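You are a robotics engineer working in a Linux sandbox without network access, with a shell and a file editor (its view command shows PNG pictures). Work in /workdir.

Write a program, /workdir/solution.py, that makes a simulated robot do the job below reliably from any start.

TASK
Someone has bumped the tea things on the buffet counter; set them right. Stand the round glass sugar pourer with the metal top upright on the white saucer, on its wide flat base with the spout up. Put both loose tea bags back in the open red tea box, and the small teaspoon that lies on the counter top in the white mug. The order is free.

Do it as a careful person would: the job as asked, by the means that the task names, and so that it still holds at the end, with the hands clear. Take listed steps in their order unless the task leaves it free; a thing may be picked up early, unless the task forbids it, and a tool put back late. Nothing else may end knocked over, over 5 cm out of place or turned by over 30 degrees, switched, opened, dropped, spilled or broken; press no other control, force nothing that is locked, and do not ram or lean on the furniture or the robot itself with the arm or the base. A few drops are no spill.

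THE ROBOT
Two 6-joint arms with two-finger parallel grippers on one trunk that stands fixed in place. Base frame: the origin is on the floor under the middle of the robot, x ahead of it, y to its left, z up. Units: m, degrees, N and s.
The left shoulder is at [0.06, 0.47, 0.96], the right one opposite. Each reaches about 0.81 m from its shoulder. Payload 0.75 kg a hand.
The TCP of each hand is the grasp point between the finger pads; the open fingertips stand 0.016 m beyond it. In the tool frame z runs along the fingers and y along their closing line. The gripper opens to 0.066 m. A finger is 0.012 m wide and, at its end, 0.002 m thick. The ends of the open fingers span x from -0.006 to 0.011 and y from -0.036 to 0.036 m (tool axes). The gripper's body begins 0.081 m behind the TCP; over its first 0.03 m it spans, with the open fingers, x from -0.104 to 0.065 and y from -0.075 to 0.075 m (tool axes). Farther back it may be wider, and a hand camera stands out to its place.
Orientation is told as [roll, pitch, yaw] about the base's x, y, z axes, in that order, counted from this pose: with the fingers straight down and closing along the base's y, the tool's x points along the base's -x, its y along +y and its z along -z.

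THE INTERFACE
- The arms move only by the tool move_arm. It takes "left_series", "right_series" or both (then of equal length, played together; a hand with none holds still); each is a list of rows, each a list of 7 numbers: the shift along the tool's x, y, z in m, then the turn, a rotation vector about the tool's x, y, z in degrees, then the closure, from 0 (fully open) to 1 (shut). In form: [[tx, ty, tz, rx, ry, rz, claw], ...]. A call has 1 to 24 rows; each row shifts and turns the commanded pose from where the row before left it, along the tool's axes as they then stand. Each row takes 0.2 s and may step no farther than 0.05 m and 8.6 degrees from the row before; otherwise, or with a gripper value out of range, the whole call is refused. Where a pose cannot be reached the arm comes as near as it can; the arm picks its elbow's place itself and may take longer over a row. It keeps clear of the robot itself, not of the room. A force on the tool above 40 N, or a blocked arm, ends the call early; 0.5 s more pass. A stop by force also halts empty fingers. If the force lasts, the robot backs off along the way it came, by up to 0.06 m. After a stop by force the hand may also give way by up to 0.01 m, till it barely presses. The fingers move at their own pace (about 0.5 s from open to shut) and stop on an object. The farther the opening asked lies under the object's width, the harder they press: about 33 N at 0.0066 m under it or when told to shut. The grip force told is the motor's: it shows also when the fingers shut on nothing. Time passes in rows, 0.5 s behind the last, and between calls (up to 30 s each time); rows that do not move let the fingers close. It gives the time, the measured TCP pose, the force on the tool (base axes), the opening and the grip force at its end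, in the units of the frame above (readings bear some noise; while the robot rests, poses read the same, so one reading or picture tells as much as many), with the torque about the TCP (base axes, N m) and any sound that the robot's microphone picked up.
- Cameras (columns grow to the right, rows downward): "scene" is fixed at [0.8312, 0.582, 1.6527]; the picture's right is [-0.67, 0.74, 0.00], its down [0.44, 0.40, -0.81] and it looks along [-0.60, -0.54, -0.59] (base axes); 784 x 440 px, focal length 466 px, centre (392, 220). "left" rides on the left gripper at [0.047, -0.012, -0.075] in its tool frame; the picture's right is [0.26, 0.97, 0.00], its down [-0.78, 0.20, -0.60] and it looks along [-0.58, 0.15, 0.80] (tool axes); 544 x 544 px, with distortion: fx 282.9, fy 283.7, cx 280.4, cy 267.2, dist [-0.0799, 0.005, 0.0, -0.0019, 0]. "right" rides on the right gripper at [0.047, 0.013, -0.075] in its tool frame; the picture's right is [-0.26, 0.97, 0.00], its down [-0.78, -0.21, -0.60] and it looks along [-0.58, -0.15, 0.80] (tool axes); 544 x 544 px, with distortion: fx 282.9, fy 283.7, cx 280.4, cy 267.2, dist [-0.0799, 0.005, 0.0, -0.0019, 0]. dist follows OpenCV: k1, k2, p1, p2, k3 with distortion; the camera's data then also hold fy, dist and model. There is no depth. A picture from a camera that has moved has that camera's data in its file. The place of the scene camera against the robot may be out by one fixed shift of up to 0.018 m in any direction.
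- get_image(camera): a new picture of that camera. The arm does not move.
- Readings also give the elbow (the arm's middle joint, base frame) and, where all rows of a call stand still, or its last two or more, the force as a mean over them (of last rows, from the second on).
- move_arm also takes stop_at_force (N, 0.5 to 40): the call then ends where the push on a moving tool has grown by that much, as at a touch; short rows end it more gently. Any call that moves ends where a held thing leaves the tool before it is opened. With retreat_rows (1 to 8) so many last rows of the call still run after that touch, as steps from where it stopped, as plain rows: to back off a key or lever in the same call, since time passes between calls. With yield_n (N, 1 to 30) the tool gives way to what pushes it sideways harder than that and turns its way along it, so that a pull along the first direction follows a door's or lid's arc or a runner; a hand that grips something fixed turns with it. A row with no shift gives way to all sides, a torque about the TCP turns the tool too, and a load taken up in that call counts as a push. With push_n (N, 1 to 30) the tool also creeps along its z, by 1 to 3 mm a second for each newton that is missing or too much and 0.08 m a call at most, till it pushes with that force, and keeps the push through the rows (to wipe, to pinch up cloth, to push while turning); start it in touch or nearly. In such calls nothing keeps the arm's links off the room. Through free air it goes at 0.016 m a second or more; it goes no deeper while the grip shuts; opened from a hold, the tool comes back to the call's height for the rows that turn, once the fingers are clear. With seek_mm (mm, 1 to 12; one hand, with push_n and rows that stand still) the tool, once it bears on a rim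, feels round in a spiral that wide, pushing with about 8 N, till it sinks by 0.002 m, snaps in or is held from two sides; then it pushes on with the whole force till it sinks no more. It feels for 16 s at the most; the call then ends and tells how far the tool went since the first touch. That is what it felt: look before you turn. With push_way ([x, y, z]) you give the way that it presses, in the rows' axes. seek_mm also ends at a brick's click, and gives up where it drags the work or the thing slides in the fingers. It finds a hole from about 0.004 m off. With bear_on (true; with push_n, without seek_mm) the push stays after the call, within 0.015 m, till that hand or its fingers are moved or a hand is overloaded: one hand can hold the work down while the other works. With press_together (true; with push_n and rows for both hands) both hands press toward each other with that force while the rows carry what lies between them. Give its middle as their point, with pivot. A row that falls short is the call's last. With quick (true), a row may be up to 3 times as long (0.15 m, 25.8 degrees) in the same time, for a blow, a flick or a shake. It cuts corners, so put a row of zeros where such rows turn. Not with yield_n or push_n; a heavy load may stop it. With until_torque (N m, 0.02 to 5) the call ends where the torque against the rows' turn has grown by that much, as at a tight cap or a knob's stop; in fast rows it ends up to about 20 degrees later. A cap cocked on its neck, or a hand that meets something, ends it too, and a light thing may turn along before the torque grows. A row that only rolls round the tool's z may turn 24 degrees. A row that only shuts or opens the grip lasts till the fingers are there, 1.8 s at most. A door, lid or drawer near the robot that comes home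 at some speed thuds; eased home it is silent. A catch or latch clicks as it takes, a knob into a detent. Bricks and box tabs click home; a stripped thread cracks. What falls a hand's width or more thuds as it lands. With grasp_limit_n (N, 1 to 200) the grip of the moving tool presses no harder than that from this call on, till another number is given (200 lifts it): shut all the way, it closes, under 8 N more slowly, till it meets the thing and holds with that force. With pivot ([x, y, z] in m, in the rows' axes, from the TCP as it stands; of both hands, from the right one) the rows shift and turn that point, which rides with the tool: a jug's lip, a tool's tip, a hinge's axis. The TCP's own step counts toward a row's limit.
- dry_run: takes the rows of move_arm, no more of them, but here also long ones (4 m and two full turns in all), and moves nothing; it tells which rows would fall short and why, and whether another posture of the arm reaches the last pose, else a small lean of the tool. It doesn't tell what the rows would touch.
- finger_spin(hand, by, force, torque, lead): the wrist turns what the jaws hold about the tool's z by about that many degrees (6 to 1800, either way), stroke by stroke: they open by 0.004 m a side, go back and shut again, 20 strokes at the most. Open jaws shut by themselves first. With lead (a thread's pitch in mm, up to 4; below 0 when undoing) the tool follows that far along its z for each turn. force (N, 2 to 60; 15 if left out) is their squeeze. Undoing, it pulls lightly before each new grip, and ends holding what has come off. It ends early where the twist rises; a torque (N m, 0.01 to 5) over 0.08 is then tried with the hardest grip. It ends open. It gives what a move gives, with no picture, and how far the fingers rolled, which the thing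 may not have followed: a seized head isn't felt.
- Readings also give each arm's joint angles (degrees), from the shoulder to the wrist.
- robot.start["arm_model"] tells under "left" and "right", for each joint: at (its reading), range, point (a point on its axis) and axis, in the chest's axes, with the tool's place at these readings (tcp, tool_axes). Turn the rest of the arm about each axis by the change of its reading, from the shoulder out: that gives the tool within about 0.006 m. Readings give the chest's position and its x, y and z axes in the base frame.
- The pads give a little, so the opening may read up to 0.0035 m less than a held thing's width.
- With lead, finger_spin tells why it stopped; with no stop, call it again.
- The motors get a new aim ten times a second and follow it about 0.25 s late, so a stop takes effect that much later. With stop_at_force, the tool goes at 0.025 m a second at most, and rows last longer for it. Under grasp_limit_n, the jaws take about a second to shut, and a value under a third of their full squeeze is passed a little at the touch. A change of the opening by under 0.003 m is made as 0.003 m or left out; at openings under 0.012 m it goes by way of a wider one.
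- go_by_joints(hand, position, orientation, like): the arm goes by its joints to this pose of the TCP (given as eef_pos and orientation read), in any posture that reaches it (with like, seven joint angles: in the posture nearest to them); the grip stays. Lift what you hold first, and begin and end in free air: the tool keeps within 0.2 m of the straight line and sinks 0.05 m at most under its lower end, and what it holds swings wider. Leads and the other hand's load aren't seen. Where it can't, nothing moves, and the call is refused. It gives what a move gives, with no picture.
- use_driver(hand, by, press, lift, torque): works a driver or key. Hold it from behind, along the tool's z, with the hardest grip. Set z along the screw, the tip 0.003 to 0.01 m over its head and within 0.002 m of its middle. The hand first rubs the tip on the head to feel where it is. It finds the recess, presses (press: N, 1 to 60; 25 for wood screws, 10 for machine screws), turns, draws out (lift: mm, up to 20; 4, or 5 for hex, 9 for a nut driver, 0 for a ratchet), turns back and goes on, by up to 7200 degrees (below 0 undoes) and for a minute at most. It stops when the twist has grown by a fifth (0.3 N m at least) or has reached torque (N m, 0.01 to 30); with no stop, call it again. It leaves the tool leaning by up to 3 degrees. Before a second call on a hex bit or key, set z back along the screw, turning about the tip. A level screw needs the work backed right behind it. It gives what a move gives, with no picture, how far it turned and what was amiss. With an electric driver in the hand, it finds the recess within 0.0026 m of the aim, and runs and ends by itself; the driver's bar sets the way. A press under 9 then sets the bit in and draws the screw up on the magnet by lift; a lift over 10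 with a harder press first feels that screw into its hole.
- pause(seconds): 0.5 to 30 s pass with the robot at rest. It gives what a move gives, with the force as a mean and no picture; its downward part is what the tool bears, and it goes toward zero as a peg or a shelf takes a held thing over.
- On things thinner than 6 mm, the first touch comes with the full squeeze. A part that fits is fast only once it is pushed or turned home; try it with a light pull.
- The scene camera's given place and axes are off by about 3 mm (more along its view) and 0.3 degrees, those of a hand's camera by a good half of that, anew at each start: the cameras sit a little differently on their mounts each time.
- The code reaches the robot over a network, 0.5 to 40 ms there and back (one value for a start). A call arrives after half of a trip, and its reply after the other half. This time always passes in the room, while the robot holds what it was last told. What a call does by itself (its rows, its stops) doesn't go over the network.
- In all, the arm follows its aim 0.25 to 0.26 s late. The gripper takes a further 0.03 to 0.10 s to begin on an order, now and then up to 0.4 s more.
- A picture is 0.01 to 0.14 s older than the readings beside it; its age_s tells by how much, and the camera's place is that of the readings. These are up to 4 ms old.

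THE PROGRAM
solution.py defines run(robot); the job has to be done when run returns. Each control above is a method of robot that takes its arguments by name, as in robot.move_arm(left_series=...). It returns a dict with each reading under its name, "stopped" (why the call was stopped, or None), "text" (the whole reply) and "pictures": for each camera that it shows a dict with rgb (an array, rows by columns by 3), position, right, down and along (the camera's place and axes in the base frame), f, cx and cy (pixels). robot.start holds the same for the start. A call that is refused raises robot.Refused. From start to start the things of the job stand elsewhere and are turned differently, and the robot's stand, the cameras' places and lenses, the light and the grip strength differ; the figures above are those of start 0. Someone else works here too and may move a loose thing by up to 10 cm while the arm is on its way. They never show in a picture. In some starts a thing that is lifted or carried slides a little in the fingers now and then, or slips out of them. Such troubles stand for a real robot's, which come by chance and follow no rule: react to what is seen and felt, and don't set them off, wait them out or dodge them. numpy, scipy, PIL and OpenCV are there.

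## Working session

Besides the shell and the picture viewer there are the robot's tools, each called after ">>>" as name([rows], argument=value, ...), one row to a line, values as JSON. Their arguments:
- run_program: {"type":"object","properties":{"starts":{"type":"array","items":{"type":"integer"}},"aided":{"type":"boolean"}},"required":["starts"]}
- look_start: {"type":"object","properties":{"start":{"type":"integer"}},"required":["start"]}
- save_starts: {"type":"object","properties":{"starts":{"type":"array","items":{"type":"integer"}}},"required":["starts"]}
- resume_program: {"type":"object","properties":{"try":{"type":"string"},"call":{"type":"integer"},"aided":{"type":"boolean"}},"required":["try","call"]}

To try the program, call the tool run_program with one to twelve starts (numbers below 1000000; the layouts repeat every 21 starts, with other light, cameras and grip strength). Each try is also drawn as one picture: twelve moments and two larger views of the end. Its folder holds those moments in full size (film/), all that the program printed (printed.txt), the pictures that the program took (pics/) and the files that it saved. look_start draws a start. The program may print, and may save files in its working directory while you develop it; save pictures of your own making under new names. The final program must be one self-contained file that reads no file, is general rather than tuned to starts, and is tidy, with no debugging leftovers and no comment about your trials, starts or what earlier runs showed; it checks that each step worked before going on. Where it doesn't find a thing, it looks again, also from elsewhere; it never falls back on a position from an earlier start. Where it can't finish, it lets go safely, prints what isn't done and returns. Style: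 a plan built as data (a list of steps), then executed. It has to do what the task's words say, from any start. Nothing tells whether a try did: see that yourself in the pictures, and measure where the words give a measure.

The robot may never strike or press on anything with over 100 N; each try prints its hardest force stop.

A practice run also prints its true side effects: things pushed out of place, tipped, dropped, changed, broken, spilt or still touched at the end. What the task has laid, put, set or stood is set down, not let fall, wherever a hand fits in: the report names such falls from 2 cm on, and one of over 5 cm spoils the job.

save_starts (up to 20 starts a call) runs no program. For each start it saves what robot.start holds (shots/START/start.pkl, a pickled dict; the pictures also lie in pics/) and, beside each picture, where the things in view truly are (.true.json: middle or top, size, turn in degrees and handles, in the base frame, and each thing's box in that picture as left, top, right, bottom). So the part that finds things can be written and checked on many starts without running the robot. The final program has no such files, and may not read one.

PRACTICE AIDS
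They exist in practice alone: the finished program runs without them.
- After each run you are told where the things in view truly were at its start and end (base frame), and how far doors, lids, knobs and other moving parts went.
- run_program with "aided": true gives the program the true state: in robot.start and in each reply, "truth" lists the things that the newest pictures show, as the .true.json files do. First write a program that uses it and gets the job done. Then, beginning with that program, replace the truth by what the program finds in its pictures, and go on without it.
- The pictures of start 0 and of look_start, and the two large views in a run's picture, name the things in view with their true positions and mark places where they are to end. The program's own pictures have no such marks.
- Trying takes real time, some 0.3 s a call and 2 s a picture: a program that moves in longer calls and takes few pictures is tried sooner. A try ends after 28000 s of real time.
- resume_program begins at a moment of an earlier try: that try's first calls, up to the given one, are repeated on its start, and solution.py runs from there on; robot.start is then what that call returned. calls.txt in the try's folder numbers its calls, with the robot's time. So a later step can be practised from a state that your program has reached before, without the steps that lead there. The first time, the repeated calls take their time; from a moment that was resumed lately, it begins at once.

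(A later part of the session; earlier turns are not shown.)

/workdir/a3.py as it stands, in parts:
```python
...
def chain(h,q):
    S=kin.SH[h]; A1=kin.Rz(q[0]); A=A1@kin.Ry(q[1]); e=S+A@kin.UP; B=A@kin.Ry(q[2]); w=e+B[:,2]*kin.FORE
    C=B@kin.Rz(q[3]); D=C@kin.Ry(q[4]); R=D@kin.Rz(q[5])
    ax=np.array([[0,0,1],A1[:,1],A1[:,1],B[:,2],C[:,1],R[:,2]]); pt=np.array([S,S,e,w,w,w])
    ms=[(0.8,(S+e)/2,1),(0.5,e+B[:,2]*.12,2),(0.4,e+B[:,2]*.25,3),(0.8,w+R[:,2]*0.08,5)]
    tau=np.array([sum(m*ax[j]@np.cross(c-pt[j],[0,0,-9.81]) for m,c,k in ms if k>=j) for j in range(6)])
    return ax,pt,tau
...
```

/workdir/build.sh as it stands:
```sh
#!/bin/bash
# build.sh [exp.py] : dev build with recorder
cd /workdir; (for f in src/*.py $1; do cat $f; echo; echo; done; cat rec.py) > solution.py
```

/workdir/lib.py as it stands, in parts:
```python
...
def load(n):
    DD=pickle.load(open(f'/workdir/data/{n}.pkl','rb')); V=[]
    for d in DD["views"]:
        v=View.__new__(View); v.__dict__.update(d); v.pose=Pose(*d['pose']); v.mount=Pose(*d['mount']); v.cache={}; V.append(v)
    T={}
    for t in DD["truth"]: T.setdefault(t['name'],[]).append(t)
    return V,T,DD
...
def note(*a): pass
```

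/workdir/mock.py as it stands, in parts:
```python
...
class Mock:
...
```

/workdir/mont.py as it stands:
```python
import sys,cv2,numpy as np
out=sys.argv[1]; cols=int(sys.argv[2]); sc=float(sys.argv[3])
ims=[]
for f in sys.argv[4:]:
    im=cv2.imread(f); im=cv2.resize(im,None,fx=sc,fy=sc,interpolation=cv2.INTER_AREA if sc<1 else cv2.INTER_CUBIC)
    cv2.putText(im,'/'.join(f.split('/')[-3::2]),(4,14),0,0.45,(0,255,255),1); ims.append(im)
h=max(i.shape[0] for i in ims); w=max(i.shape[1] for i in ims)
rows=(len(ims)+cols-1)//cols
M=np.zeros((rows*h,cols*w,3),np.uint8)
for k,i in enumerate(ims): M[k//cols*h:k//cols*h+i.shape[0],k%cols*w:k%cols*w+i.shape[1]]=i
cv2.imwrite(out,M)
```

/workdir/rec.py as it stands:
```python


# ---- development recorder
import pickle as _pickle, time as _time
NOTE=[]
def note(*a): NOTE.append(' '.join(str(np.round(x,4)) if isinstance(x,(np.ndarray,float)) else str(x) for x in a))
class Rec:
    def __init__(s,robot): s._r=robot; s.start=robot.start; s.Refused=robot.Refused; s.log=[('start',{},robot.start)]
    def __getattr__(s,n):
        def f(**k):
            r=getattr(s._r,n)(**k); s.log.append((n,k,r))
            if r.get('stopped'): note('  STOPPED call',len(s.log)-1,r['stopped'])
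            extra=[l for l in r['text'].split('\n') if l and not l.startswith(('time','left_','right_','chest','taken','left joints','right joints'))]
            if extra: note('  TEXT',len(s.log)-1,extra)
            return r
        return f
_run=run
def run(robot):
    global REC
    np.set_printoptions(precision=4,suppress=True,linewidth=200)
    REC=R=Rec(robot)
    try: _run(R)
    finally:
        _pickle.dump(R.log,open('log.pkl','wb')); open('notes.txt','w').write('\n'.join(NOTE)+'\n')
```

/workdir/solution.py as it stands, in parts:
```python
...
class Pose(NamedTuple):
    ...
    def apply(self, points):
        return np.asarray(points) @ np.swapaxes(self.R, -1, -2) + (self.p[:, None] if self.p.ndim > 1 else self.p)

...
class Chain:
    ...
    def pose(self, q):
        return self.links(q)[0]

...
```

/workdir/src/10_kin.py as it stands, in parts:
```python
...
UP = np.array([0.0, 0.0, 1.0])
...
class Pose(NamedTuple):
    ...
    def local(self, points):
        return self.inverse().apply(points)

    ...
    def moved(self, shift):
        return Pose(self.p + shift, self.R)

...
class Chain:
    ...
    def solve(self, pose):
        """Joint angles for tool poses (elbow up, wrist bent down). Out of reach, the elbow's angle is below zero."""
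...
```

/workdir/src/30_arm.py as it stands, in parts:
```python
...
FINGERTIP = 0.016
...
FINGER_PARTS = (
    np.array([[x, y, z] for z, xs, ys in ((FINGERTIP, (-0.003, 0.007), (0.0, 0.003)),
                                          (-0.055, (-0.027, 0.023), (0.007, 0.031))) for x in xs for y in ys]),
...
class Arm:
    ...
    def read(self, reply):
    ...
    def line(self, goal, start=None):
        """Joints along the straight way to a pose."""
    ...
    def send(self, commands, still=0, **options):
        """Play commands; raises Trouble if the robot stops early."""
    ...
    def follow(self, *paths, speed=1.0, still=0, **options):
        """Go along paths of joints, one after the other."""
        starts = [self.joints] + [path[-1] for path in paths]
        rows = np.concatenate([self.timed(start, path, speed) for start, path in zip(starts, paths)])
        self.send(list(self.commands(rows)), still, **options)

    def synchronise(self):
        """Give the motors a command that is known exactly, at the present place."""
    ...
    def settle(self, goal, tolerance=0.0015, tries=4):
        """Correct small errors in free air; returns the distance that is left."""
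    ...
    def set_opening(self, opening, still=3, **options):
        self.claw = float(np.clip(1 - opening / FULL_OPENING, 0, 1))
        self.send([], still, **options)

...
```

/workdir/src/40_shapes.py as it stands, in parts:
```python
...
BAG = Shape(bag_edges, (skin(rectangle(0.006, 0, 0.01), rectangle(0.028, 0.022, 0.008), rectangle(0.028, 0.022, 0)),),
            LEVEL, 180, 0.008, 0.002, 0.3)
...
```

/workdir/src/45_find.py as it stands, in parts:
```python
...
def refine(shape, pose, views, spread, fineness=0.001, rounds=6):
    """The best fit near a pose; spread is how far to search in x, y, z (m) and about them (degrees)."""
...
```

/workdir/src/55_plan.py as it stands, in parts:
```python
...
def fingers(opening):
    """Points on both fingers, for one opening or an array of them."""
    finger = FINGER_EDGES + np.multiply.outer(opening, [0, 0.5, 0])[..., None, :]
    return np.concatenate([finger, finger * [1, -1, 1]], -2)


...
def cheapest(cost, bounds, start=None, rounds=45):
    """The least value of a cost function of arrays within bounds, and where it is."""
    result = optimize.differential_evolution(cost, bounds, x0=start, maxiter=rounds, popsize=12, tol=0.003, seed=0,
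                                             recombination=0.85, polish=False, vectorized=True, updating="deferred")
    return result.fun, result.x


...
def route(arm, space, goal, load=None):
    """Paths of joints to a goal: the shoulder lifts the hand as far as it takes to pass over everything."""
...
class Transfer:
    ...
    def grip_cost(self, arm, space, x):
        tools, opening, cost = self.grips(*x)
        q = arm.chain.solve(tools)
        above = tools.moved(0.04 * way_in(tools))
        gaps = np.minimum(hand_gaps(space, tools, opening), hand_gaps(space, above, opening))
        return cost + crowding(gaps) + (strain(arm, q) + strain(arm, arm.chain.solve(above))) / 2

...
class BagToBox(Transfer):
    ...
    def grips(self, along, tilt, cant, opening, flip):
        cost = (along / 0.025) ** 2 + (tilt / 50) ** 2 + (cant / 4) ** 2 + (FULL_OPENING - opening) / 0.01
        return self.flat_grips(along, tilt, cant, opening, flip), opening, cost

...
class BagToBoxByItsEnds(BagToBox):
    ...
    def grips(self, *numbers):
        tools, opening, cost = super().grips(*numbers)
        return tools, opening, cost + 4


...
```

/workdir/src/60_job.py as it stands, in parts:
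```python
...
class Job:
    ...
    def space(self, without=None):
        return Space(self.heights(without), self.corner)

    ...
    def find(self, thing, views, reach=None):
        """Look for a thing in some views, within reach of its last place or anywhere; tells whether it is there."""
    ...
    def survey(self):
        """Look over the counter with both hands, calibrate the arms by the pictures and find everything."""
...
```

View /workdir/pics/m.png

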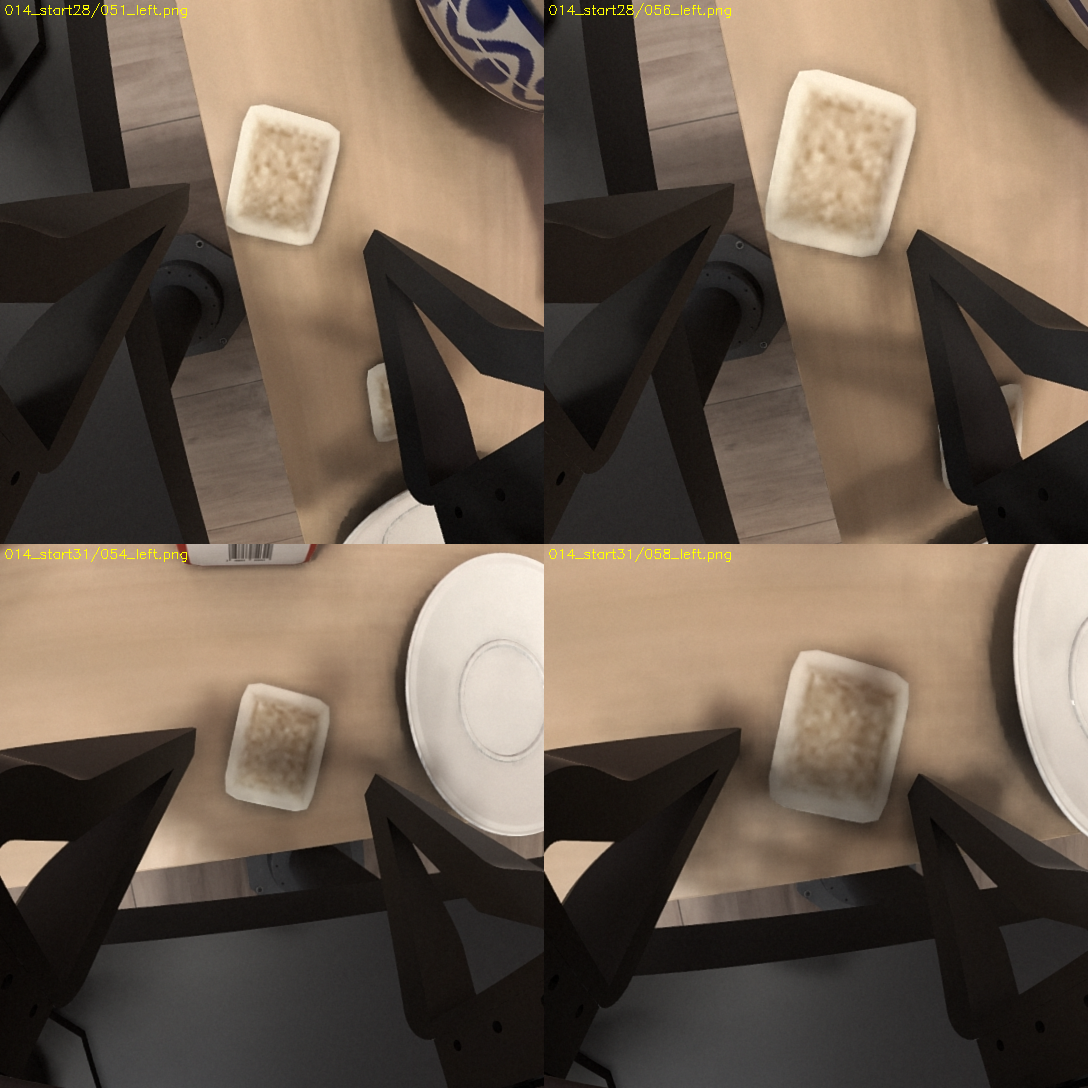

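```bash
cd /workdir && cat > v1.py <<'E'
import sys,pickle,numpy as np,mock
run=sys.argv[1]
import runpy
S=runpy.run_path('solution.py'); S=S['run'].__globals__
jobs=[]; J=S['Job']; oi=J.__init__
def init(s,r): oi(s,r); jobs.append(s); s.seen=[]
J.__init__=init; ol=J.look
def look(s,a): v=ol(s,a); s.seen.append((v,a.tool,a.opening)); return v
J.look=look
log=pickle.load(open(f'runs/{run}/log.pkl','rb')); import os; os.chdir('/tmp/mock')
try: S['run'](mock.Mock(S,log,10**6,False))
except mock.Stop: pass
j=jobs[0]; t=j.things['first tea bag']
for v,tool,op in j.seen[-3:]:
    f=S['refine'](t.shape,t.pose,[v],[.002,.002,.002,0,0,1],rounds=12)
    f=S['refine'](t.shape,f.pose,[v],[.001,.001,.001,0,0,1],rounds=12)
    print(f.score,f.pose.p, 'lowest tip',tool.apply(S['fingers'](op))[:,2].min(), tool.apply(S['fingers'](op))[[0,1,2,3,36,37,38,39],2])
print([x for x in log[0][2]['truth'] if 'bag' in str(x)][:2])
E
python v1.py 014_start28 & python v1.py 014_start31; wait
```

```text
put the first tea bag in the tea box: the fingers missed the first tea bag
0.5633289677479826 [0.3078 0.2083 0.8971] lowest tip 0.9529650127096945 [0.953  0.953  0.9574 0.9574 0.954  0.9541 0.9585 0.9585]
0.5624830049419224 [0.3083 0.2082 0.8978] lowest tip 0.9366651262569012 [0.9371 0.9371 0.9422 0.9423 0.9367 0.9367 0.9419 0.9418]
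0.5398169552219033 [0.3091 0.2079 0.8977] lowest tip 0.9000900545591999 [0.9001 0.9001 0.9053 0.9053 0.9004 0.9005 0.9056 0.9056]
[{'name': 'tea bag', 'centre': [0.306, 0.209, 0.905], 'size': [0.044, 0.056, 0.01], 'yaw': -106.0, 'tilt': 0, 'foot_top_z': [0.9, 0.91]}, {'name': 'tea bag', 'centre': [0.274, 0.39, 0.905], 'size': [0.044, 0.056, 0.01], 'yaw': -70.0, 'tilt': 0, 'foot_top_z': [0.9, 0.91]}]
put the first tea bag in the tea box: the fingers missed the first tea bag
0.5547120916823518 [0.2988 0.3237 0.8981] lowest tip 0.957193062249386 [0.9588 0.9588 0.9625 0.9626 0.9573 0.9572 0.961  0.9609]
0.5570374210088644 [0.2988 0.3236 0.8981] lowest tip 0.9323386429130096 [0.9324 0.9323 0.9365 0.9365 0.9328 0.9328 0.937  0.937 ]
0.5566084068298629 [0.2994 0.3235 0.8985] lowest tip 0.900525439664095 [0.9006 0.9006 0.9048 0.9048 0.9005 0.9005 0.9047 0.9047]
[{'name': 'tea bag', 'centre': [0.358, 0.201, 0.905], 'size': [0.044, 0.056, 0.01], 'yaw': 8.0, 'tilt': 0, 'foot_top_z': [0.9, 0.91]}, {'name': 'tea bag', 'centre': [0.296, 0.327, 0.905], 'size': [0.044, 0.056, 0.01], 'yaw': 162.0, 'tilt': 0, 'foot_top_z': [0.9, 0.91]}]
```

```bash
cd /workdir && cat > exp.py <<'E'
def run(robot):
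    job = Job(robot)
    job.survey()
    thing=job.things['second tea bag']; arm=job.arms['left']; space=job.space(thing)
    tr=BagToBox(thing,job.things['tea box'])
    best=None
    for tilt in (0,-40,-20,20,40):
        cs=[(tr.grip_cost(arm,space,(np.array([0.]),np.array([tilt]),np.array([0.]),np.array([.066]),f))[0],f) for f in (0,180)]
        note('tilt',tilt,cs)
        for c,f in cs:
            if c>12: continue
            grip=(0.,float(tilt),0.,.066,f)
            grasp=tr.grips(*grip)[0]
            above=grasp.moved(.035*UP)
            arm.follow(*route(arm,space,arm.chain.solve(above)),speed=.7,still=2)
            arm.settle(above,.002)
            near=grasp.moved(.008*UP)
            arm.follow(arm.line(near),speed=.25,still=2)
            out=[]
            for dz in (.004,.002,0,-.002,-.004,-.007):
                arm.follow([arm.chain.solve(grasp.moved(dz*UP))],speed=.1,still=2)
                out.append((round(1000*(arm.tool.apply(fingers(.066))[:,2].min()-.9),1),round(arm.force[2])))
                if dz==.004:
                    v=job.look(arm); fi=refine(BAG,thing.pose,[v],[.002,.002,.002,0,0,1],rounds=12); fi=refine(BAG,fi.pose,[v],[.001,.001,.001,0,0,1],rounds=12)
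            note(' flip',f,'toolx.z',arm.tool.R[2,0].round(2),'toolyz',arm.tool.R[2,1].round(3),[(float(a),int(b)) for a,b in out],'bag',fi.pose.p)
            arm.follow(arm.line(above),speed=.3)
    grasp=tr.grips(*grip)[0]
    arm.follow(arm.line(grasp.moved(.003*UP)),speed=.2,still=2)
    for F in (5,10,15):
        arm.set_opening(0,still=1,grasp_limit_n=F); note('F',F,arm.opening,arm.reply['left_finger_force'],arm.reply['time'])
    arm.follow(arm.line(grasp.moved(.04*UP)),speed=.2,still=2); job.look(arm)
    arm.set_opening(0,still=2,grasp_limit_n=200); note('F',200,arm.opening,arm.reply['left_finger_force'],arm.reply['time']); job.look(arm)
    arm.follow(arm.line(grasp.moved(.003*UP)),speed=.2,still=2)
    arm.set_opening(.066)
    arm.follow(arm.line(grasp.moved(.06*UP)),speed=.2,still=2); job.look(arm)
E
./build.sh exp.py
```

```text
(no output)
```

>>> run_program(starts=[28,31], aided=true)

```text
start 28: the program ran to its end; ended at 226 s after 107 calls; force stops 0; side effects: none; picture: runs/015_start28/film.png
truly, at the start (base frame, m): sugar pourer middle [0.516, -0.011, 0.931], turned -180.0 degrees; saucer middle [0.383, 0.076, 0.91], turned -178.0 degrees; tea bag middle [0.358, 0.201, 0.905], turned 8.0 degrees; tea box middle [0.582, 0.217, 0.939], turned -176.0 degrees; tea bag middle [0.296, 0.327, 0.905], turned 162.0 degrees; teaspoon middle [0.399, -0.061, 0.907], turned 6.0 degrees; mug middle [0.455, -0.173, 0.947], turned -76.0 degrees; walnut half middle [0.367, 0.543, 0.975], turned -77.0 degrees; prune middle [0.371, 0.435, 0.957], turned -142.0 degrees; walnut half middle [0.357, 0.545, 0.962], turned -159.0 degrees; prune middle [0.36, 0.411, 0.948], turned -103.0 degrees; prune middle [0.396, 0.456,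 0.95], turned -171.0 degrees; walnut half middle [0.394, 0.543, 0.962], turned -166.0 degrees; prune middle [0.372, 0.443, 0.941], turned -152.0 degrees; walnut half middle [0.401, 0.56, 0.968], turned 79.0 degrees; walnut half middle [0.358, 0.554, 0.949], turned 127.0 degrees
truly, at the end (base frame, m): sugar pourer middle [0.516, -0.011, 0.931], turned -180.0 degrees; saucer middle [0.383, 0.076, 0.91], turned -178.0 degrees; tea bag middle [0.358, 0.201, 0.907]; tea box middle [0.582, 0.217, 0.939], turned -176.0 degrees; tea bag middle [0.296, 0.327, 0.905], turned 162.0 degrees; teaspoon middle [0.399, -0.061, 0.907], turned 6.0 degrees; mug middle [0.455, -0.173, 0.947], turned -76.0 degrees; prune spoon middle [0.422, 0.356, 0.962], turned -75.0 degrees; prune middle [0.367, 0.391, 0.932], turned -44.0 degrees; handled bowl middle [0.415, 0.368, 0.937], turned -81.0 degrees; prune middle [0.36, 0.411, 0.948], turned -103.0 degrees; prune middle [0.403, 0.418, 0.941], turned -176.0 degrees; prune middle [0.366, 0.422, 0.929], turned -100.0 degrees; prune middle [0.371, 0.435, 0.957], turned -142.0 degrees; prune middle [0.411, 0.436, 0.948], turned -178.0 degrees; prune middle [0.372, 0.443, 0.941], turned -152.0 degrees

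start 31: the program crashed; ended at 116 s after 44 calls; force stops 1, the hardest at 46 N; side effects: none; picture: runs/015_start31/film.png
truly, at the start (base frame, m): sugar pourer middle [0.477, 0.008, 0.931], turned 177.0 degrees; saucer middle [0.329, 0.076, 0.91], turned 10.0 degrees; tea bag middle [0.306, 0.209, 0.905], turned -106.0 degrees; tea box middle [0.464, 0.221, 0.939], turned 3.0 degrees; tea bag middle [0.274, 0.39, 0.905], turned -70.0 degrees; teaspoon middle [0.357, -0.035, 0.907], turned 3.0 degrees; mug middle [0.385, -0.163, 0.947], turned -34.0 degrees; prune middle [0.358, 0.461, 0.957], turned -146.0 degrees; walnut half middle [0.359, 0.569, 0.975], turned -80.0 degrees; prune middle [0.345, 0.438, 0.948], turned -106.0 degrees; prune middle [0.384, 0.481, 0.95], turned -174.0 degrees; prune middle [0.359, 0.469, 0.941], turned -155.0 degrees; walnut half middle [0.35, 0.572, 0.962], turned -162.0 degrees; prune middle [0.398, 0.461, 0.948], turned 178.0 degrees; prune middle [0.42, 0.47, 0.956], turned -178.0 degrees; walnut half middle [0.386, 0.567, 0.962], turned -169.0 degrees
truly, at the end (base frame, m): sugar pourer middle [0.477, 0.008, 0.931], turned 177.0 degrees; saucer middle [0.329, 0.076, 0.91], turned 10.0 degrees; tea bag middle [0.306, 0.209, 0.905], turned -106.0 degrees; tea box middle [0.464, 0.221, 0.939], turned 3.0 degrees; tea bag middle [0.274, 0.39, 0.905], turned -70.0 degrees; teaspoon middle [0.357, -0.035, 0.907], turned 3.0 degrees; mug middle [0.385, -0.163, 0.947], turned -34.0 degrees; prune middle [0.351, 0.418, 0.932], turned -47.0 degrees; prune middle [0.345, 0.438, 0.948], turned -106.0 degrees; prune middle [0.352, 0.448, 0.929], turned -103.0 degrees; prune middle [0.364, 0.436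, 0.918], turned -88.0 degrees; prune middle [0.378, 0.41, 0.919], turned -16.0 degrees; prune middle [0.383, 0.395, 0.929], turned 13.0 degrees; prune middle [0.358, 0.461, 0.957], turned -146.0 degrees; prune middle [0.359, 0.469, 0.941], turned -155.0 degrees; handled bowl middle [0.397, 0.392, 0.937], turned -84.0 degrees
Traceback (most recent call last):
  File "solution.py", line 1393, in run
    try: _run(R)
         ~~~~^^^
  File "solution.py", line 1355, in run
    arm.follow([arm.chain.solve(grasp.moved(dz*UP))],speed=.1,still=2)
    ~~~~~~~~~~^^^^^^^^^^^^^^^^^^^^^^^^^^^^^^^^^^^^^^^^^^^^^^^^^^^^^^^^
  File "solution.py", line 477, in follow
    self.send(list(self.commands(rows)), still, **options)
    ~~~~~~~~~^^^^^^^^^^^^^^^^^^^^^^^^^^^^^^^^^^^^^^^^^^^^^
  File "solution.py", line 470, in send
    raise Trouble(f"the {self.side} arm stopped: {reply['stopped']}")
<run_path>.Trouble: the left arm stopped: stopped in row 4 (left hand): the force on the tool passed its limit at 46 N (the readings are from after the stop); the commanded pose is now the measured one
```

```bash
cd /workdir && grep -v find runs/015_start28/notes.txt | grep -v 'route gap'; grep -v find runs/015_start31/notes.txt| grep -v 'route gap'; a=$(ls runs/015_start28/pics/*.png | tail -3); python mont.py pics/m.png 3 0.8 $a
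```

```text
left [ 2.0862 -0.3872  0.1419 -5.3122 -0.3728 -0.6692] [-0.3141  0.0028  1.8741]
right [-0.0168 -0.0884  0.1418  0.1173 -1.4643  2.2121] [-2.5755  0.7863  0.6364]
tilt 0 [(np.float64(1.5667670778869476), 0), (np.float64(0.06388805439749382), 180)]
 flip 0 toolx.z 0.01 toolyz -0.004 [(2.6, 7), (0.6, 8), (0.5, 14), (0.5, 20), (0.4, 17), (0.4, 23)] bag [0.3605 0.1998 0.8985]
 flip 180 toolx.z -0.01 toolyz 0.005 [(2.7, 7), (1.0, 7), (0.6, 10), (0.5, 20), (0.6, 23), (0.6, 27)] bag [0.3621 0.1978 0.8991]
tilt -40 [(np.float64(1.86457750325088), 0), (np.float64(41.3257330985636), 180)]
 flip 0 toolx.z -0.64 toolyz 0.003 [(3.3, 4), (2.5, 10), (2.5, 16), (2.4, 18), (2.4, 22), (2.4, 25)] bag [0.3606 0.1996 0.8997]
tilt -20 [(np.float64(0.1770640074250968), 0), (np.float64(0.20319657257727464), 180)]
 flip 0 toolx.z -0.33 toolyz -0.007 [(3.2, -1), (2.7, 0), (1.6, 14), (1.6, 15), (1.4, 22), (1.4, 26)] bag [0.3606 0.1996 0.8993]
 flip 180 toolx.z 0.34 toolyz 0.002 [(1.4, 4), (0.7, -2), (0.8, 1), (0.8, 2), (0.8, 21), (0.8, 24)] bag [0.3622 0.1982 0.8986]
tilt 20 [(np.float64(51.079144336675945), 0), (np.float64(38.16386394865885), 180)]
tilt 40 [(np.float64(77.01384104214164), 0), (np.float64(49.51963827287537), 180)]
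F 5 0.0556 4.0 213.5
F 10 0.052 5.5 214.3
F 15 0.0408 4.7 215.0
F 200 0.0019 30.8 218.8
left [ 1.1551 -0.1404 -0.1521 -2.2125  0.3174  0.9076] [ 0.4576 -1.4264 -0.1592]
right [ 0.6361 -0.135   0.2681 -0.9714 -1.7807  4.4839] [ 0.0471  0.6743 -0.9188]
tilt 0 [(np.float64(56.31651544662258), 0), (np.float64(48.73396950038116), 180)]
tilt -40 [(np.float64(0.753312424629889), 0), (np.float64(6.453751542651455), 180)]
  STOPPED call 44 stopped in row 4 (left hand): the force on the tool passed its limit at 46 N (the readings are from after the stop); the commanded pose is now the measured one
  TEXT 44 ['stops so far: 1, the hardest at 46 N', 'stopped in row 4 (left hand): the force on the tool passed its limit at 46 N (the readings are from after the stop); the commanded pose is now the measured one']
```

View /workdir/pics/m.png

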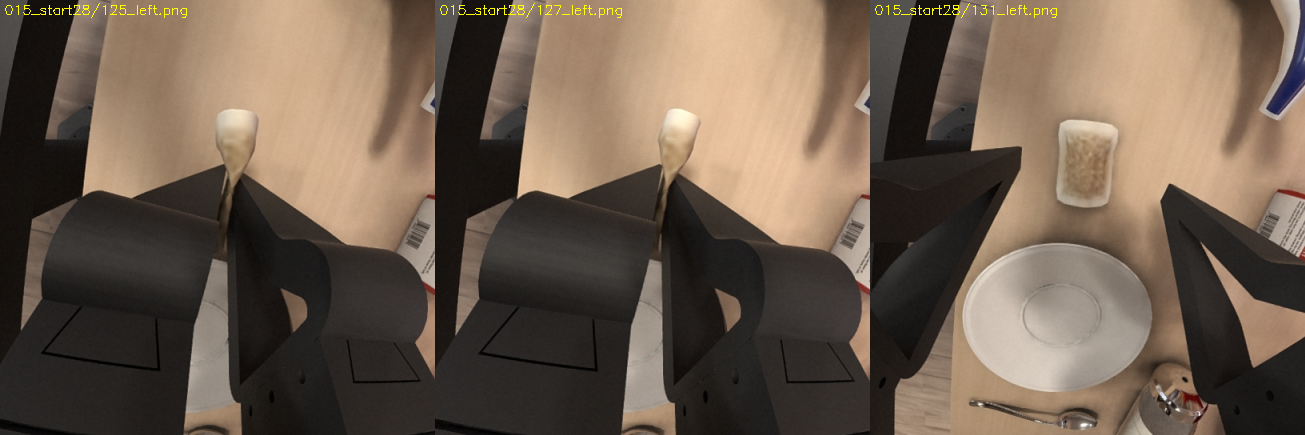

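```bash
cd /workdir; python - <<'E'
import pickle,numpy as np
np.set_printoptions(precision=4,suppress=True,linewidth=200)
L=pickle.load(open('runs/015_start31/log.pkl','rb'))
for i in range(35,len(L)):
    n,k,r=L[i]
    if 'left_eef_pos' in r: print(i,n,len(k.get('left_series',[])),np.array(r['left_eef_pos']),np.array(r['left_joint angles']),np.array(r['left_contact_force']),r['left_ft_torque'])
L=pickle.load(open('runs/015_start28/log.pkl','rb'))
for i in range(97,len(L)):
    n,k,r=L[i]
    if 'left_eef_pos' in r: print(i,n,len(k.get('left_series',[])),r['time'],np.array(r['left_eef_pos']),r['left_gripper_width'],r['left_finger_force'],k['left_series'][-1][-1])
print([t for t in L[-1][2]['truth'] if 'bag' in t['name']])
E
a=$(ls runs/015_start31/pics/*.png | tail -1); python mont.py pics/m.png 2 1 $a $(ls runs/015_start31/film/*.png | tail -1)
```

```text
35 move_arm 24 [0.268  0.3843 0.9502] [ 57.  -32.3   0.  151.2 -47.7  59.7 100.4] [0.6 0.8 7.2] [0.33, 0.15, 0.31]
36 move_arm 2 [0.268  0.3843 0.9501] [ 57.  -32.2   0.  151.2 -47.8  59.7 100.4] [-0.5  0.2  7.4] [0.29, 0.14, 0.3]
37 move_arm 3 [0.2688 0.3831 0.9539] [ 57.2 -32.4   0.  150.6 -47.7  60.2 100.4] [  4.    0.3 -10. ] [-0.33, -0.01, -0.31]
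38 move_arm 6 [0.2668 0.3841 0.9237] [ 57.6 -27.8   0.  154.7 -51.8  55.1 107.8] [-1.3 -1.4  8.3] [0.31, 0.11, 0.37]
39 move_arm 3 [0.2681 0.382  0.9222] [ 57.6 -27.4   0.  154.7 -52.2  54.4 108.8] [-5.6  3.3  2.1] [0.31, 0.06, 0.33]
41 move_arm 3 [0.2682 0.3821 0.9221] [ 57.5 -27.4   0.  154.7 -52.2  54.3 108.8] [-11.8   4.5   6. ] [0.49, 0.22, 0.52]
42 move_arm 4 [0.2684 0.3822 0.9217] [ 57.8 -27.3   0.  155.  -53.   54.2 109.6] [-16.7  -0.6  29.4] [0.87, 0.5, 0.75]
43 move_arm 4 [0.2685 0.3821 0.9217] [ 57.8 -27.3   0.  155.  -53.   54.2 109.6] [-18.5   5.2  34.6] [0.81, 0.78, 0.74]
44 move_arm 5 [0.2681 0.3819 0.9219] [ 58.2 -27.3   0.  155.1 -53.3  54.5 110.1] [-6.1  0.4  8. ] [0.16, 0.46, 0.18]
97 move_arm 1 213.5 [0.3662 0.1921 0.9189] 0.0556 4.0 1.0
98 move_arm 1 214.3 [0.3657 0.192  0.9189] 0.052 5.5 1.0
99 move_arm 1 215.0 [0.3655 0.1917 0.9191] 0.0408 4.7 1.0
100 move_arm 9 217.8 [0.367  0.1921 0.9597] 0.0024 15.9 1.0
102 move_arm 2 218.8 [0.3672 0.1922 0.96  ] 0.0019 30.8 1.0
104 move_arm 9 221.2 [0.3679 0.1927 0.9193] 0.0018 30.4 1.0
105 move_arm 3 222.8 [0.3712 0.1943 0.92  ] 0.065 0.1 0.0
106 move_arm 12 225.7 [0.3671 0.1919 0.9788] 0.0659 0.0 0.0
[{'name': 'tea bag', 'centre': [0.358, 0.201, 0.907], 'corners': [[0.383, 0.18, 0.905], [0.369, 0.231, 0.907], [0.333, 0.221, 0.907], [0.348, 0.17, 0.906]], 'top_z': 0.914}, {'name': 'tea bag', 'centre': [0.296, 0.327, 0.905], 'size': [0.044, 0.056, 0.01], 'yaw': 162.0, 'tilt': 0, 'foot_top_z': [0.9, 0.91]}]
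```

View /workdir/pics/m.png

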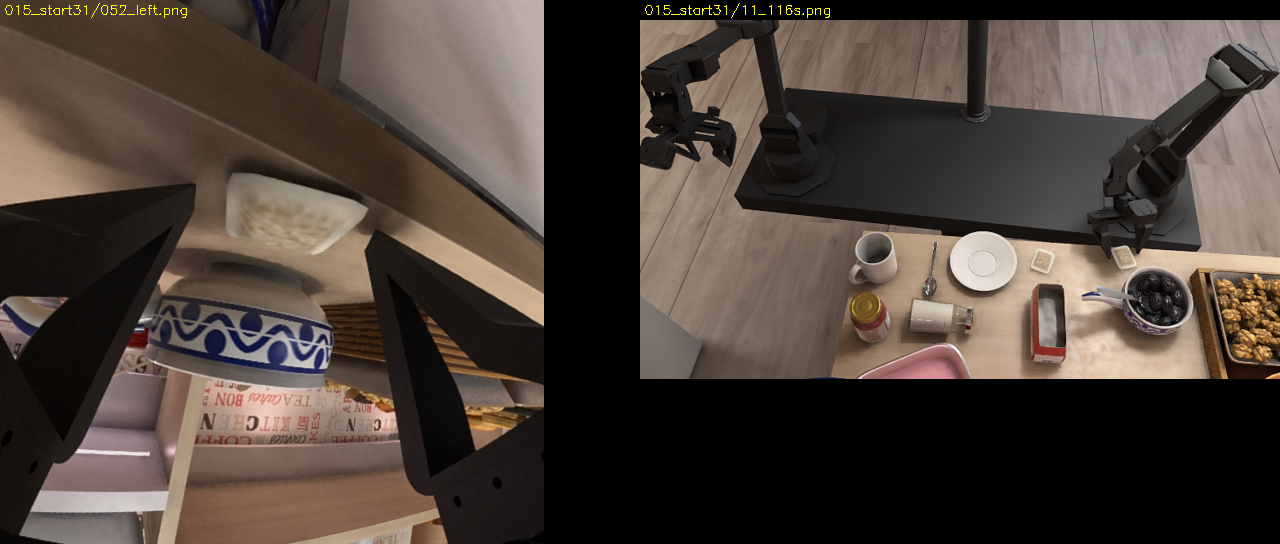

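```bash
cd /workdir && python - <<'E'
import re
p='src/30_arm.py'; s=open(p).read()
s=s.replace("((FINGERTIP, (-0.003, 0.007), (0.0, 0.003)),","((FINGERTIP, (-0.0045, 0.01), (0.0, 0.003)),")
open(p,'w').write(s)
E
cat > exp.py <<'E'
def bagtruth(r,p):
    return min([t for t in r['truth'] if t['name']=='tea bag'],key=lambda t:np.linalg.norm(np.array(t['centre'])[:2]-p[:2]))
def run(robot):
    job = Job(robot)
    job.survey()
    arm=job.arms['left']
    for name,W in (('first tea bag',BagToBox),('second tea bag',BagToBoxByItsEnds)):
        thing=job.things[name]; space=job.space(thing)
        tr=W(thing,job.things['tea box'])
        c,grip=min((cheapest(lambda x:tr.grip_cost(arm,space,(*x,f)),tr.grip_bounds)+(f,) for f in (0,180)),key=lambda a:a[0])[0],None
        c,x,f=min((cheapest(lambda x:tr.grip_cost(arm,space,(*x,f)),tr.grip_bounds)+(f,) for f in (0,180)),key=lambda a:a[0]); grip=(*x,f)
        note(name,c,np.array(grip))
        grasp=tr.grips(*grip)[0]
        above=grasp.moved(.035*UP)
        arm.claw=0
        arm.follow(*route(arm,space,arm.chain.solve(above)),speed=.7,still=2)
        arm.settle(above,.002)
        job.find(thing,[job.look(arm)],.01); grasp=tr.grips(*grip)[0]
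        near=grasp.moved(.006*UP)
        arm.follow(arm.line(near),speed=.25,still=2); arm.settle(near)
        low=lambda: round(1000*(arm.tool.apply(fingers(.066))[:,2].min()-.9),1)
        note('near',low(),arm.force,arm.reply['time'],arm.tool.p)
        for k in range(2):
            arm.send([],3,push_n=1,push_way=(arm.tool.R.T@-UP).tolist()); note('push',low(),arm.force,arm.reply['time'],arm.tool.p); note(arm.reply['text'][-300:])
        a=arm.tool
        arm.follow(arm.line(a.moved(.003*UP)),speed=.1,still=2); note('up3',low(),arm.force)
        for w in (.036,.028):
            arm.set_opening(w,still=2,grasp_limit_n=12); note('w',w,arm.opening,arm.reply['left_finger_force'],arm.reply['time'])
        arm.follow(arm.line(a.moved(.05*UP)),speed=.2,still=2); note('up50',(arm.tool.p-a.p)*1000)
        arm.synchronise(); note('sync',(arm.tool.p-a.p)*1000,arm.opening,arm.reply['time'])
        for w in (.028,.02,.012,.006,0):
            arm.set_opening(w,still=2); job.look(arm); t=bagtruth(robot.log[-1][2],thing.pose.p); note('w',w,arm.opening,arm.reply['left_finger_force'],arm.reply['time'],t.get('top_z'),arm.tool.local(np.array(t['centre'])),arm.tool.local(np.array(t.get('corners',[[0,0,0]]))).round(3).tolist())
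            if name[0]=='f' and w<.021: break
        arm.follow(arm.line(a.moved(.004*UP)),speed=.2,still=2)
        arm.set_opening(.066)
        arm.follow(arm.line(a.moved(.06*UP)),speed=.2,still=2); job.look(arm); note(bagtruth(robot.log[-1][2],thing.pose.p))
E
./build.sh exp.py
```

```text
(no output)
```

>>> run_program(starts=[28], aided=true)

```text
start 28: the program ran to its end; ended at 174 s after 85 calls; force stops 0; side effects: none; picture: runs/016_start28/film.png
truly, at the start (base frame, m): sugar pourer middle [0.516, -0.011, 0.931], turned -180.0 degrees; saucer middle [0.383, 0.076, 0.91], turned -178.0 degrees; tea bag middle [0.358, 0.201, 0.905], turned 8.0 degrees; tea box middle [0.582, 0.217, 0.939], turned -176.0 degrees; tea bag middle [0.296, 0.327, 0.905], turned 162.0 degrees; teaspoon middle [0.399, -0.061, 0.907], turned 6.0 degrees; mug middle [0.455, -0.173, 0.947], turned -76.0 degrees; walnut half middle [0.367, 0.543, 0.975], turned -77.0 degrees; prune middle [0.371, 0.435, 0.957], turned -142.0 degrees; walnut half middle [0.357, 0.545, 0.962], turned -159.0 degrees; prune middle [0.36, 0.411, 0.948], turned -103.0 degrees; prune middle [0.396, 0.456, 0.95], turned -171.0 degrees; walnut half middle [0.394, 0.543, 0.962], turned -166.0 degrees; prune middle [0.372, 0.443, 0.941], turned -152.0 degrees; walnut half middle [0.401, 0.56, 0.968], turned 79.0 degrees; walnut half middle [0.358, 0.554, 0.949], turned 127.0 degrees
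truly, at the end (base frame, m): sugar pourer middle [0.516, -0.011, 0.931], turned -180.0 degrees; saucer middle [0.383, 0.076, 0.91], turned -178.0 degrees; tea bag middle [0.358, 0.201, 0.905], turned 8.0 degrees; tea box middle [0.582, 0.217, 0.939], turned -176.0 degrees; tea bag middle [0.296, 0.327, 0.905]; teaspoon middle [0.399, -0.061, 0.907], turned 6.0 degrees; mug middle [0.455, -0.173, 0.947], turned -76.0 degrees; prune spoon middle [0.422, 0.356, 0.962], turned -75.0 degrees; prune middle [0.367, 0.391, 0.932], turned -44.0 degrees; handled bowl middle [0.415, 0.368, 0.937], turned -81.0 degrees; prune middle [0.36, 0.411, 0.948], turned -103.0 degrees; prune middle [0.403, 0.418, 0.941], turned -176.0 degrees; prune middle [0.366, 0.422, 0.929], turned -100.0 degrees; prune middle [0.371, 0.435, 0.957], turned -142.0 degrees; prune middle [0.411, 0.436, 0.948], turned -178.0 degrees; prune middle [0.372, 0.443, 0.941], turned -152.0 degrees
```

```bash
cd /workdir && grep -v find runs/016_start28/notes.txt | grep -v 'route gap' | grep -v -E '^(right|chest|left_|ht_|left joints)'; a=$(ls runs/016_start28/pics/*.png | tail -10); python mont.py pics/m.png 5 0.55 $a
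```

```text
left [ 2.013  -0.2726  0.0007 -5.2919 -0.2882 -0.735 ] [-0.3445  0.1176  1.7714]
first tea bag 0.4527 [ -0.0041 -30.0687   0.0006   0.066  180.    ]
near 6.7 [-1.6  1.1 -9.9] 116.3 [0.2939 0.3094 0.9228]
push 6.8 [-1.  -1.  -6.5] 117.5 [0.294  0.3096 0.9229]
: 0.066
push 6.7 [-0.7 -2.1 -4.7] 118.6 [0.2942 0.3096 0.9229]
: 0.066
up3 7.8 [-0.5 -1.6 -8.1]
w 0.036 0.0356 0.1 122.1
w 0.028 0.0276 0.1 123.2
up50 [-0.4249  0.1044 47.3143]
sync [-0.4145 -0.1876 47.3169] 0.0276 126.5
w 0.028 0.0276 0.1 127.5 None [-0.0171 -0.0039  0.0653] [[-0.814, -0.193, 0.651]]
w 0.02 0.0196 0.0 128.6 None [-0.017  -0.0039  0.065 ] [[-0.813, -0.195, 0.65]]
{'name': 'tea bag', 'centre': [0.296, 0.327, 0.905], 'corners': [[0.323, 0.346, 0.906], [0.286, 0.358, 0.906], [0.27, 0.307, 0.906], [0.306, 0.295, 0.906]], 'top_z': 0.909}
second tea bag 5.4395 [  0.008   23.3738   1.3571   0.066  180.    ]
near 6.3 [  8.  -13.8  -0.6] 149.6 [0.3488 0.1978 0.9258]
push 6.2 [  8.1 -13.8  -1.4] 150.7 [0.3491 0.1974 0.9258]
: 0.066
push 5.6 [  6.8 -12.2   0.6] 151.8 [0.3493 0.1974 0.9252]
: 0.066
up3 5.9 [-1.2  0.4 -9.4]
w 0.036 0.0352 0.0 155.8
w 0.028 0.0285 0.0 156.9
up50 [-0.1199  0.8679 46.8144]
sync [-0.6309  0.7646 46.9069] 0.0285 160.4
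w 0.028 0.0285 0.1 161.4 None [0.0181 0.0037 0.0652] [[0.733, -0.119, 0.745]]
w 0.02 0.0207 0.1 162.6 None [0.0181 0.0037 0.0652] [[0.733, -0.119, 0.745]]
w 0.012 0.0129 0.1 163.8 None [0.0181 0.0037 0.0652] [[0.733, -0.119, 0.745]]
w 0.006 0.0083 0.1 165.4 None [0.0181 0.0037 0.0652] [[0.733, -0.119, 0.745]]
w 0 0.0 3.8 166.6 None [0.0181 0.0037 0.0652] [[0.733, -0.119, 0.745]]
{'name': 'tea bag', 'centre': [0.358, 0.201, 0.905], 'size': [0.044, 0.056, 0.01], 'yaw': 8.0, 'tilt': 0, 'foot_top_z': [0.9, 0.91]}
```

View /workdir/pics/m.png

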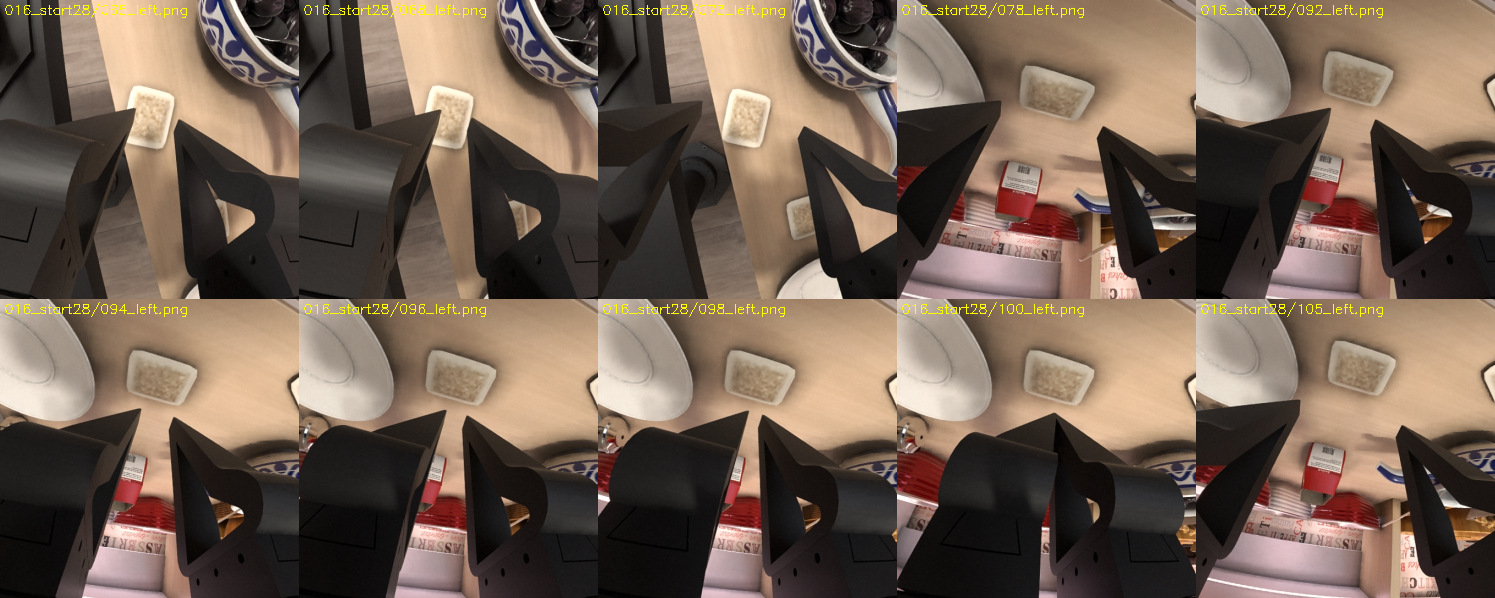

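```bash
cd /workdir && python - <<'E'
s=open('exp.py').read()
a=s.index("        for k in range(2):"); b=s.index("        for w in (.036,.028)")
s=s[:a]+"        arm.follow(arm.line(grasp.moved(.001*UP)),speed=.1,still=2); note('down',low(),arm.force); a=arm.tool\n"+s[b:]
s=s.replace("        arm.synchronise(); note('sync',(arm.tool.p-a.p)*1000,arm.opening,arm.reply['time'])\n","").replace("a.moved(.004*UP)","a.moved(.002*UP)").replace("near=grasp.moved(.006*UP)","near=grasp.moved(.012*UP)").replace("(.028,.02,.012,.006,0)","(.028,.02,.012,0)")
open('exp.py','w').write(s)
E
./build.sh exp.py
```

```text
(no output)
```

>>> run_program(starts=[28], aided=true)

```text
start 28: the program crashed; ended at 120 s after 46 calls; force stops 0; side effects: tea bag is still touched; picture: runs/017_start28/film.png
truly, at the start (base frame, m): sugar pourer middle [0.516, -0.011, 0.931], turned -180.0 degrees; saucer middle [0.383, 0.076, 0.91], turned -178.0 degrees; tea bag middle [0.358, 0.201, 0.905], turned 8.0 degrees; tea box middle [0.582, 0.217, 0.939], turned -176.0 degrees; tea bag middle [0.296, 0.327, 0.905], turned 162.0 degrees; teaspoon middle [0.399, -0.061, 0.907], turned 6.0 degrees; mug middle [0.455, -0.173, 0.947], turned -76.0 degrees; walnut half middle [0.367, 0.543, 0.975], turned -77.0 degrees; prune middle [0.371, 0.435, 0.957], turned -142.0 degrees; walnut half middle [0.357, 0.545, 0.962], turned -159.0 degrees; prune middle [0.36, 0.411, 0.948], turned -103.0 degrees; prune middle [0.396, 0.456, 0.95], turned -171.0 degrees; walnut half middle [0.394, 0.543, 0.962], turned -166.0 degrees; prune middle [0.372, 0.443, 0.941], turned -152.0 degrees; walnut half middle [0.401, 0.56, 0.968], turned 79.0 degrees; walnut half middle [0.358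, 0.554, 0.949], turned 127.0 degrees
truly, at the end (base frame, m): sugar pourer middle [0.516, -0.011, 0.931], turned -180.0 degrees; saucer middle [0.383, 0.076, 0.91], turned -178.0 degrees; tea bag middle [0.36, 0.201, 0.912]; tea box middle [0.582, 0.217, 0.939], turned -176.0 degrees; teaspoon middle [0.399, -0.061, 0.907], turned 6.0 degrees; mug middle [0.455, -0.173, 0.947], turned -76.0 degrees; prune spoon middle [0.422, 0.356, 0.962], turned -75.0 degrees; prune middle [0.367, 0.391, 0.932], turned -44.0 degrees; handled bowl middle [0.415, 0.368, 0.937], turned -81.0 degrees; prune middle [0.36, 0.411, 0.948], turned -103.0 degrees; prune middle [0.366, 0.422, 0.929], turned -100.0 degrees; prune middle [0.403, 0.418, 0.941], turned -176.0 degrees; prune middle [0.371, 0.435, 0.957], turned -142.0 degrees; prune middle [0.411, 0.436, 0.948], turned -178.0 degrees; prune middle [0.372, 0.443, 0.941], turned -152.0 degrees; prune middle [0.438, 0.439, 0.928], turned 130.0 degrees
Traceback (most recent call last):
  File "solution.py", line 1390, in run
    try: _run(R)
         ~~~~^^^
  File "solution.py", line 1359, in run
    arm.set_opening(w,still=2,grasp_limit_n=12); note('w',w,arm.opening,arm.reply['left_finger_force'],arm.reply['time'])
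    ~~~~~~~~~~~~~~~^^^^^^^^^^^^^^^^^^^^^^^^^^^^
  File "solution.py", line 504, in set_opening
    self.send([], still, **options)
    ~~~~~~~~~^^^^^^^^^^^^^^^^^^^^^^
  File "solution.py", line 470, in send
    raise Trouble(f"the {self.side} arm stopped: {reply['stopped']}")
<run_path>.Trouble: the left arm stopped: stopped in row 1 (left hand): the held thing left the tool; the commanded pose is now the measured one
```

```bash
cd /workdir && grep -v find runs/017_start28/notes.txt | grep -v 'route gap' | grep -v -E '^(right|chest|left_|ht_|left joints)'; a=$(ls runs/017_start28/pics/*.png | tail -9); python mont.py pics/m.png 5 0.55 $a
```

```text
left [ 2.0689 -0.2865  0.0204 -5.3006 -0.3021 -0.6974] [-0.2644 -0.0885  1.8309]
first tea bag 0.0213 [ -0.0007  -4.5722  -0.0075   0.066  180.    ]
near 12.7 [-11.1  11.   -3.3] 113.9 [0.3631 0.1948 0.9291]
down 0.7 [ 2.5 -3.   7.3]
w 0.036 0.0354 2.4 118.4
  STOPPED call 46 stopped in row 1 (left hand): the held thing left the tool; the commanded pose is now the measured one
  TEXT 46 ['stopped in row 1 (left hand): the held thing left the tool; the commanded pose is now the measured one']
```

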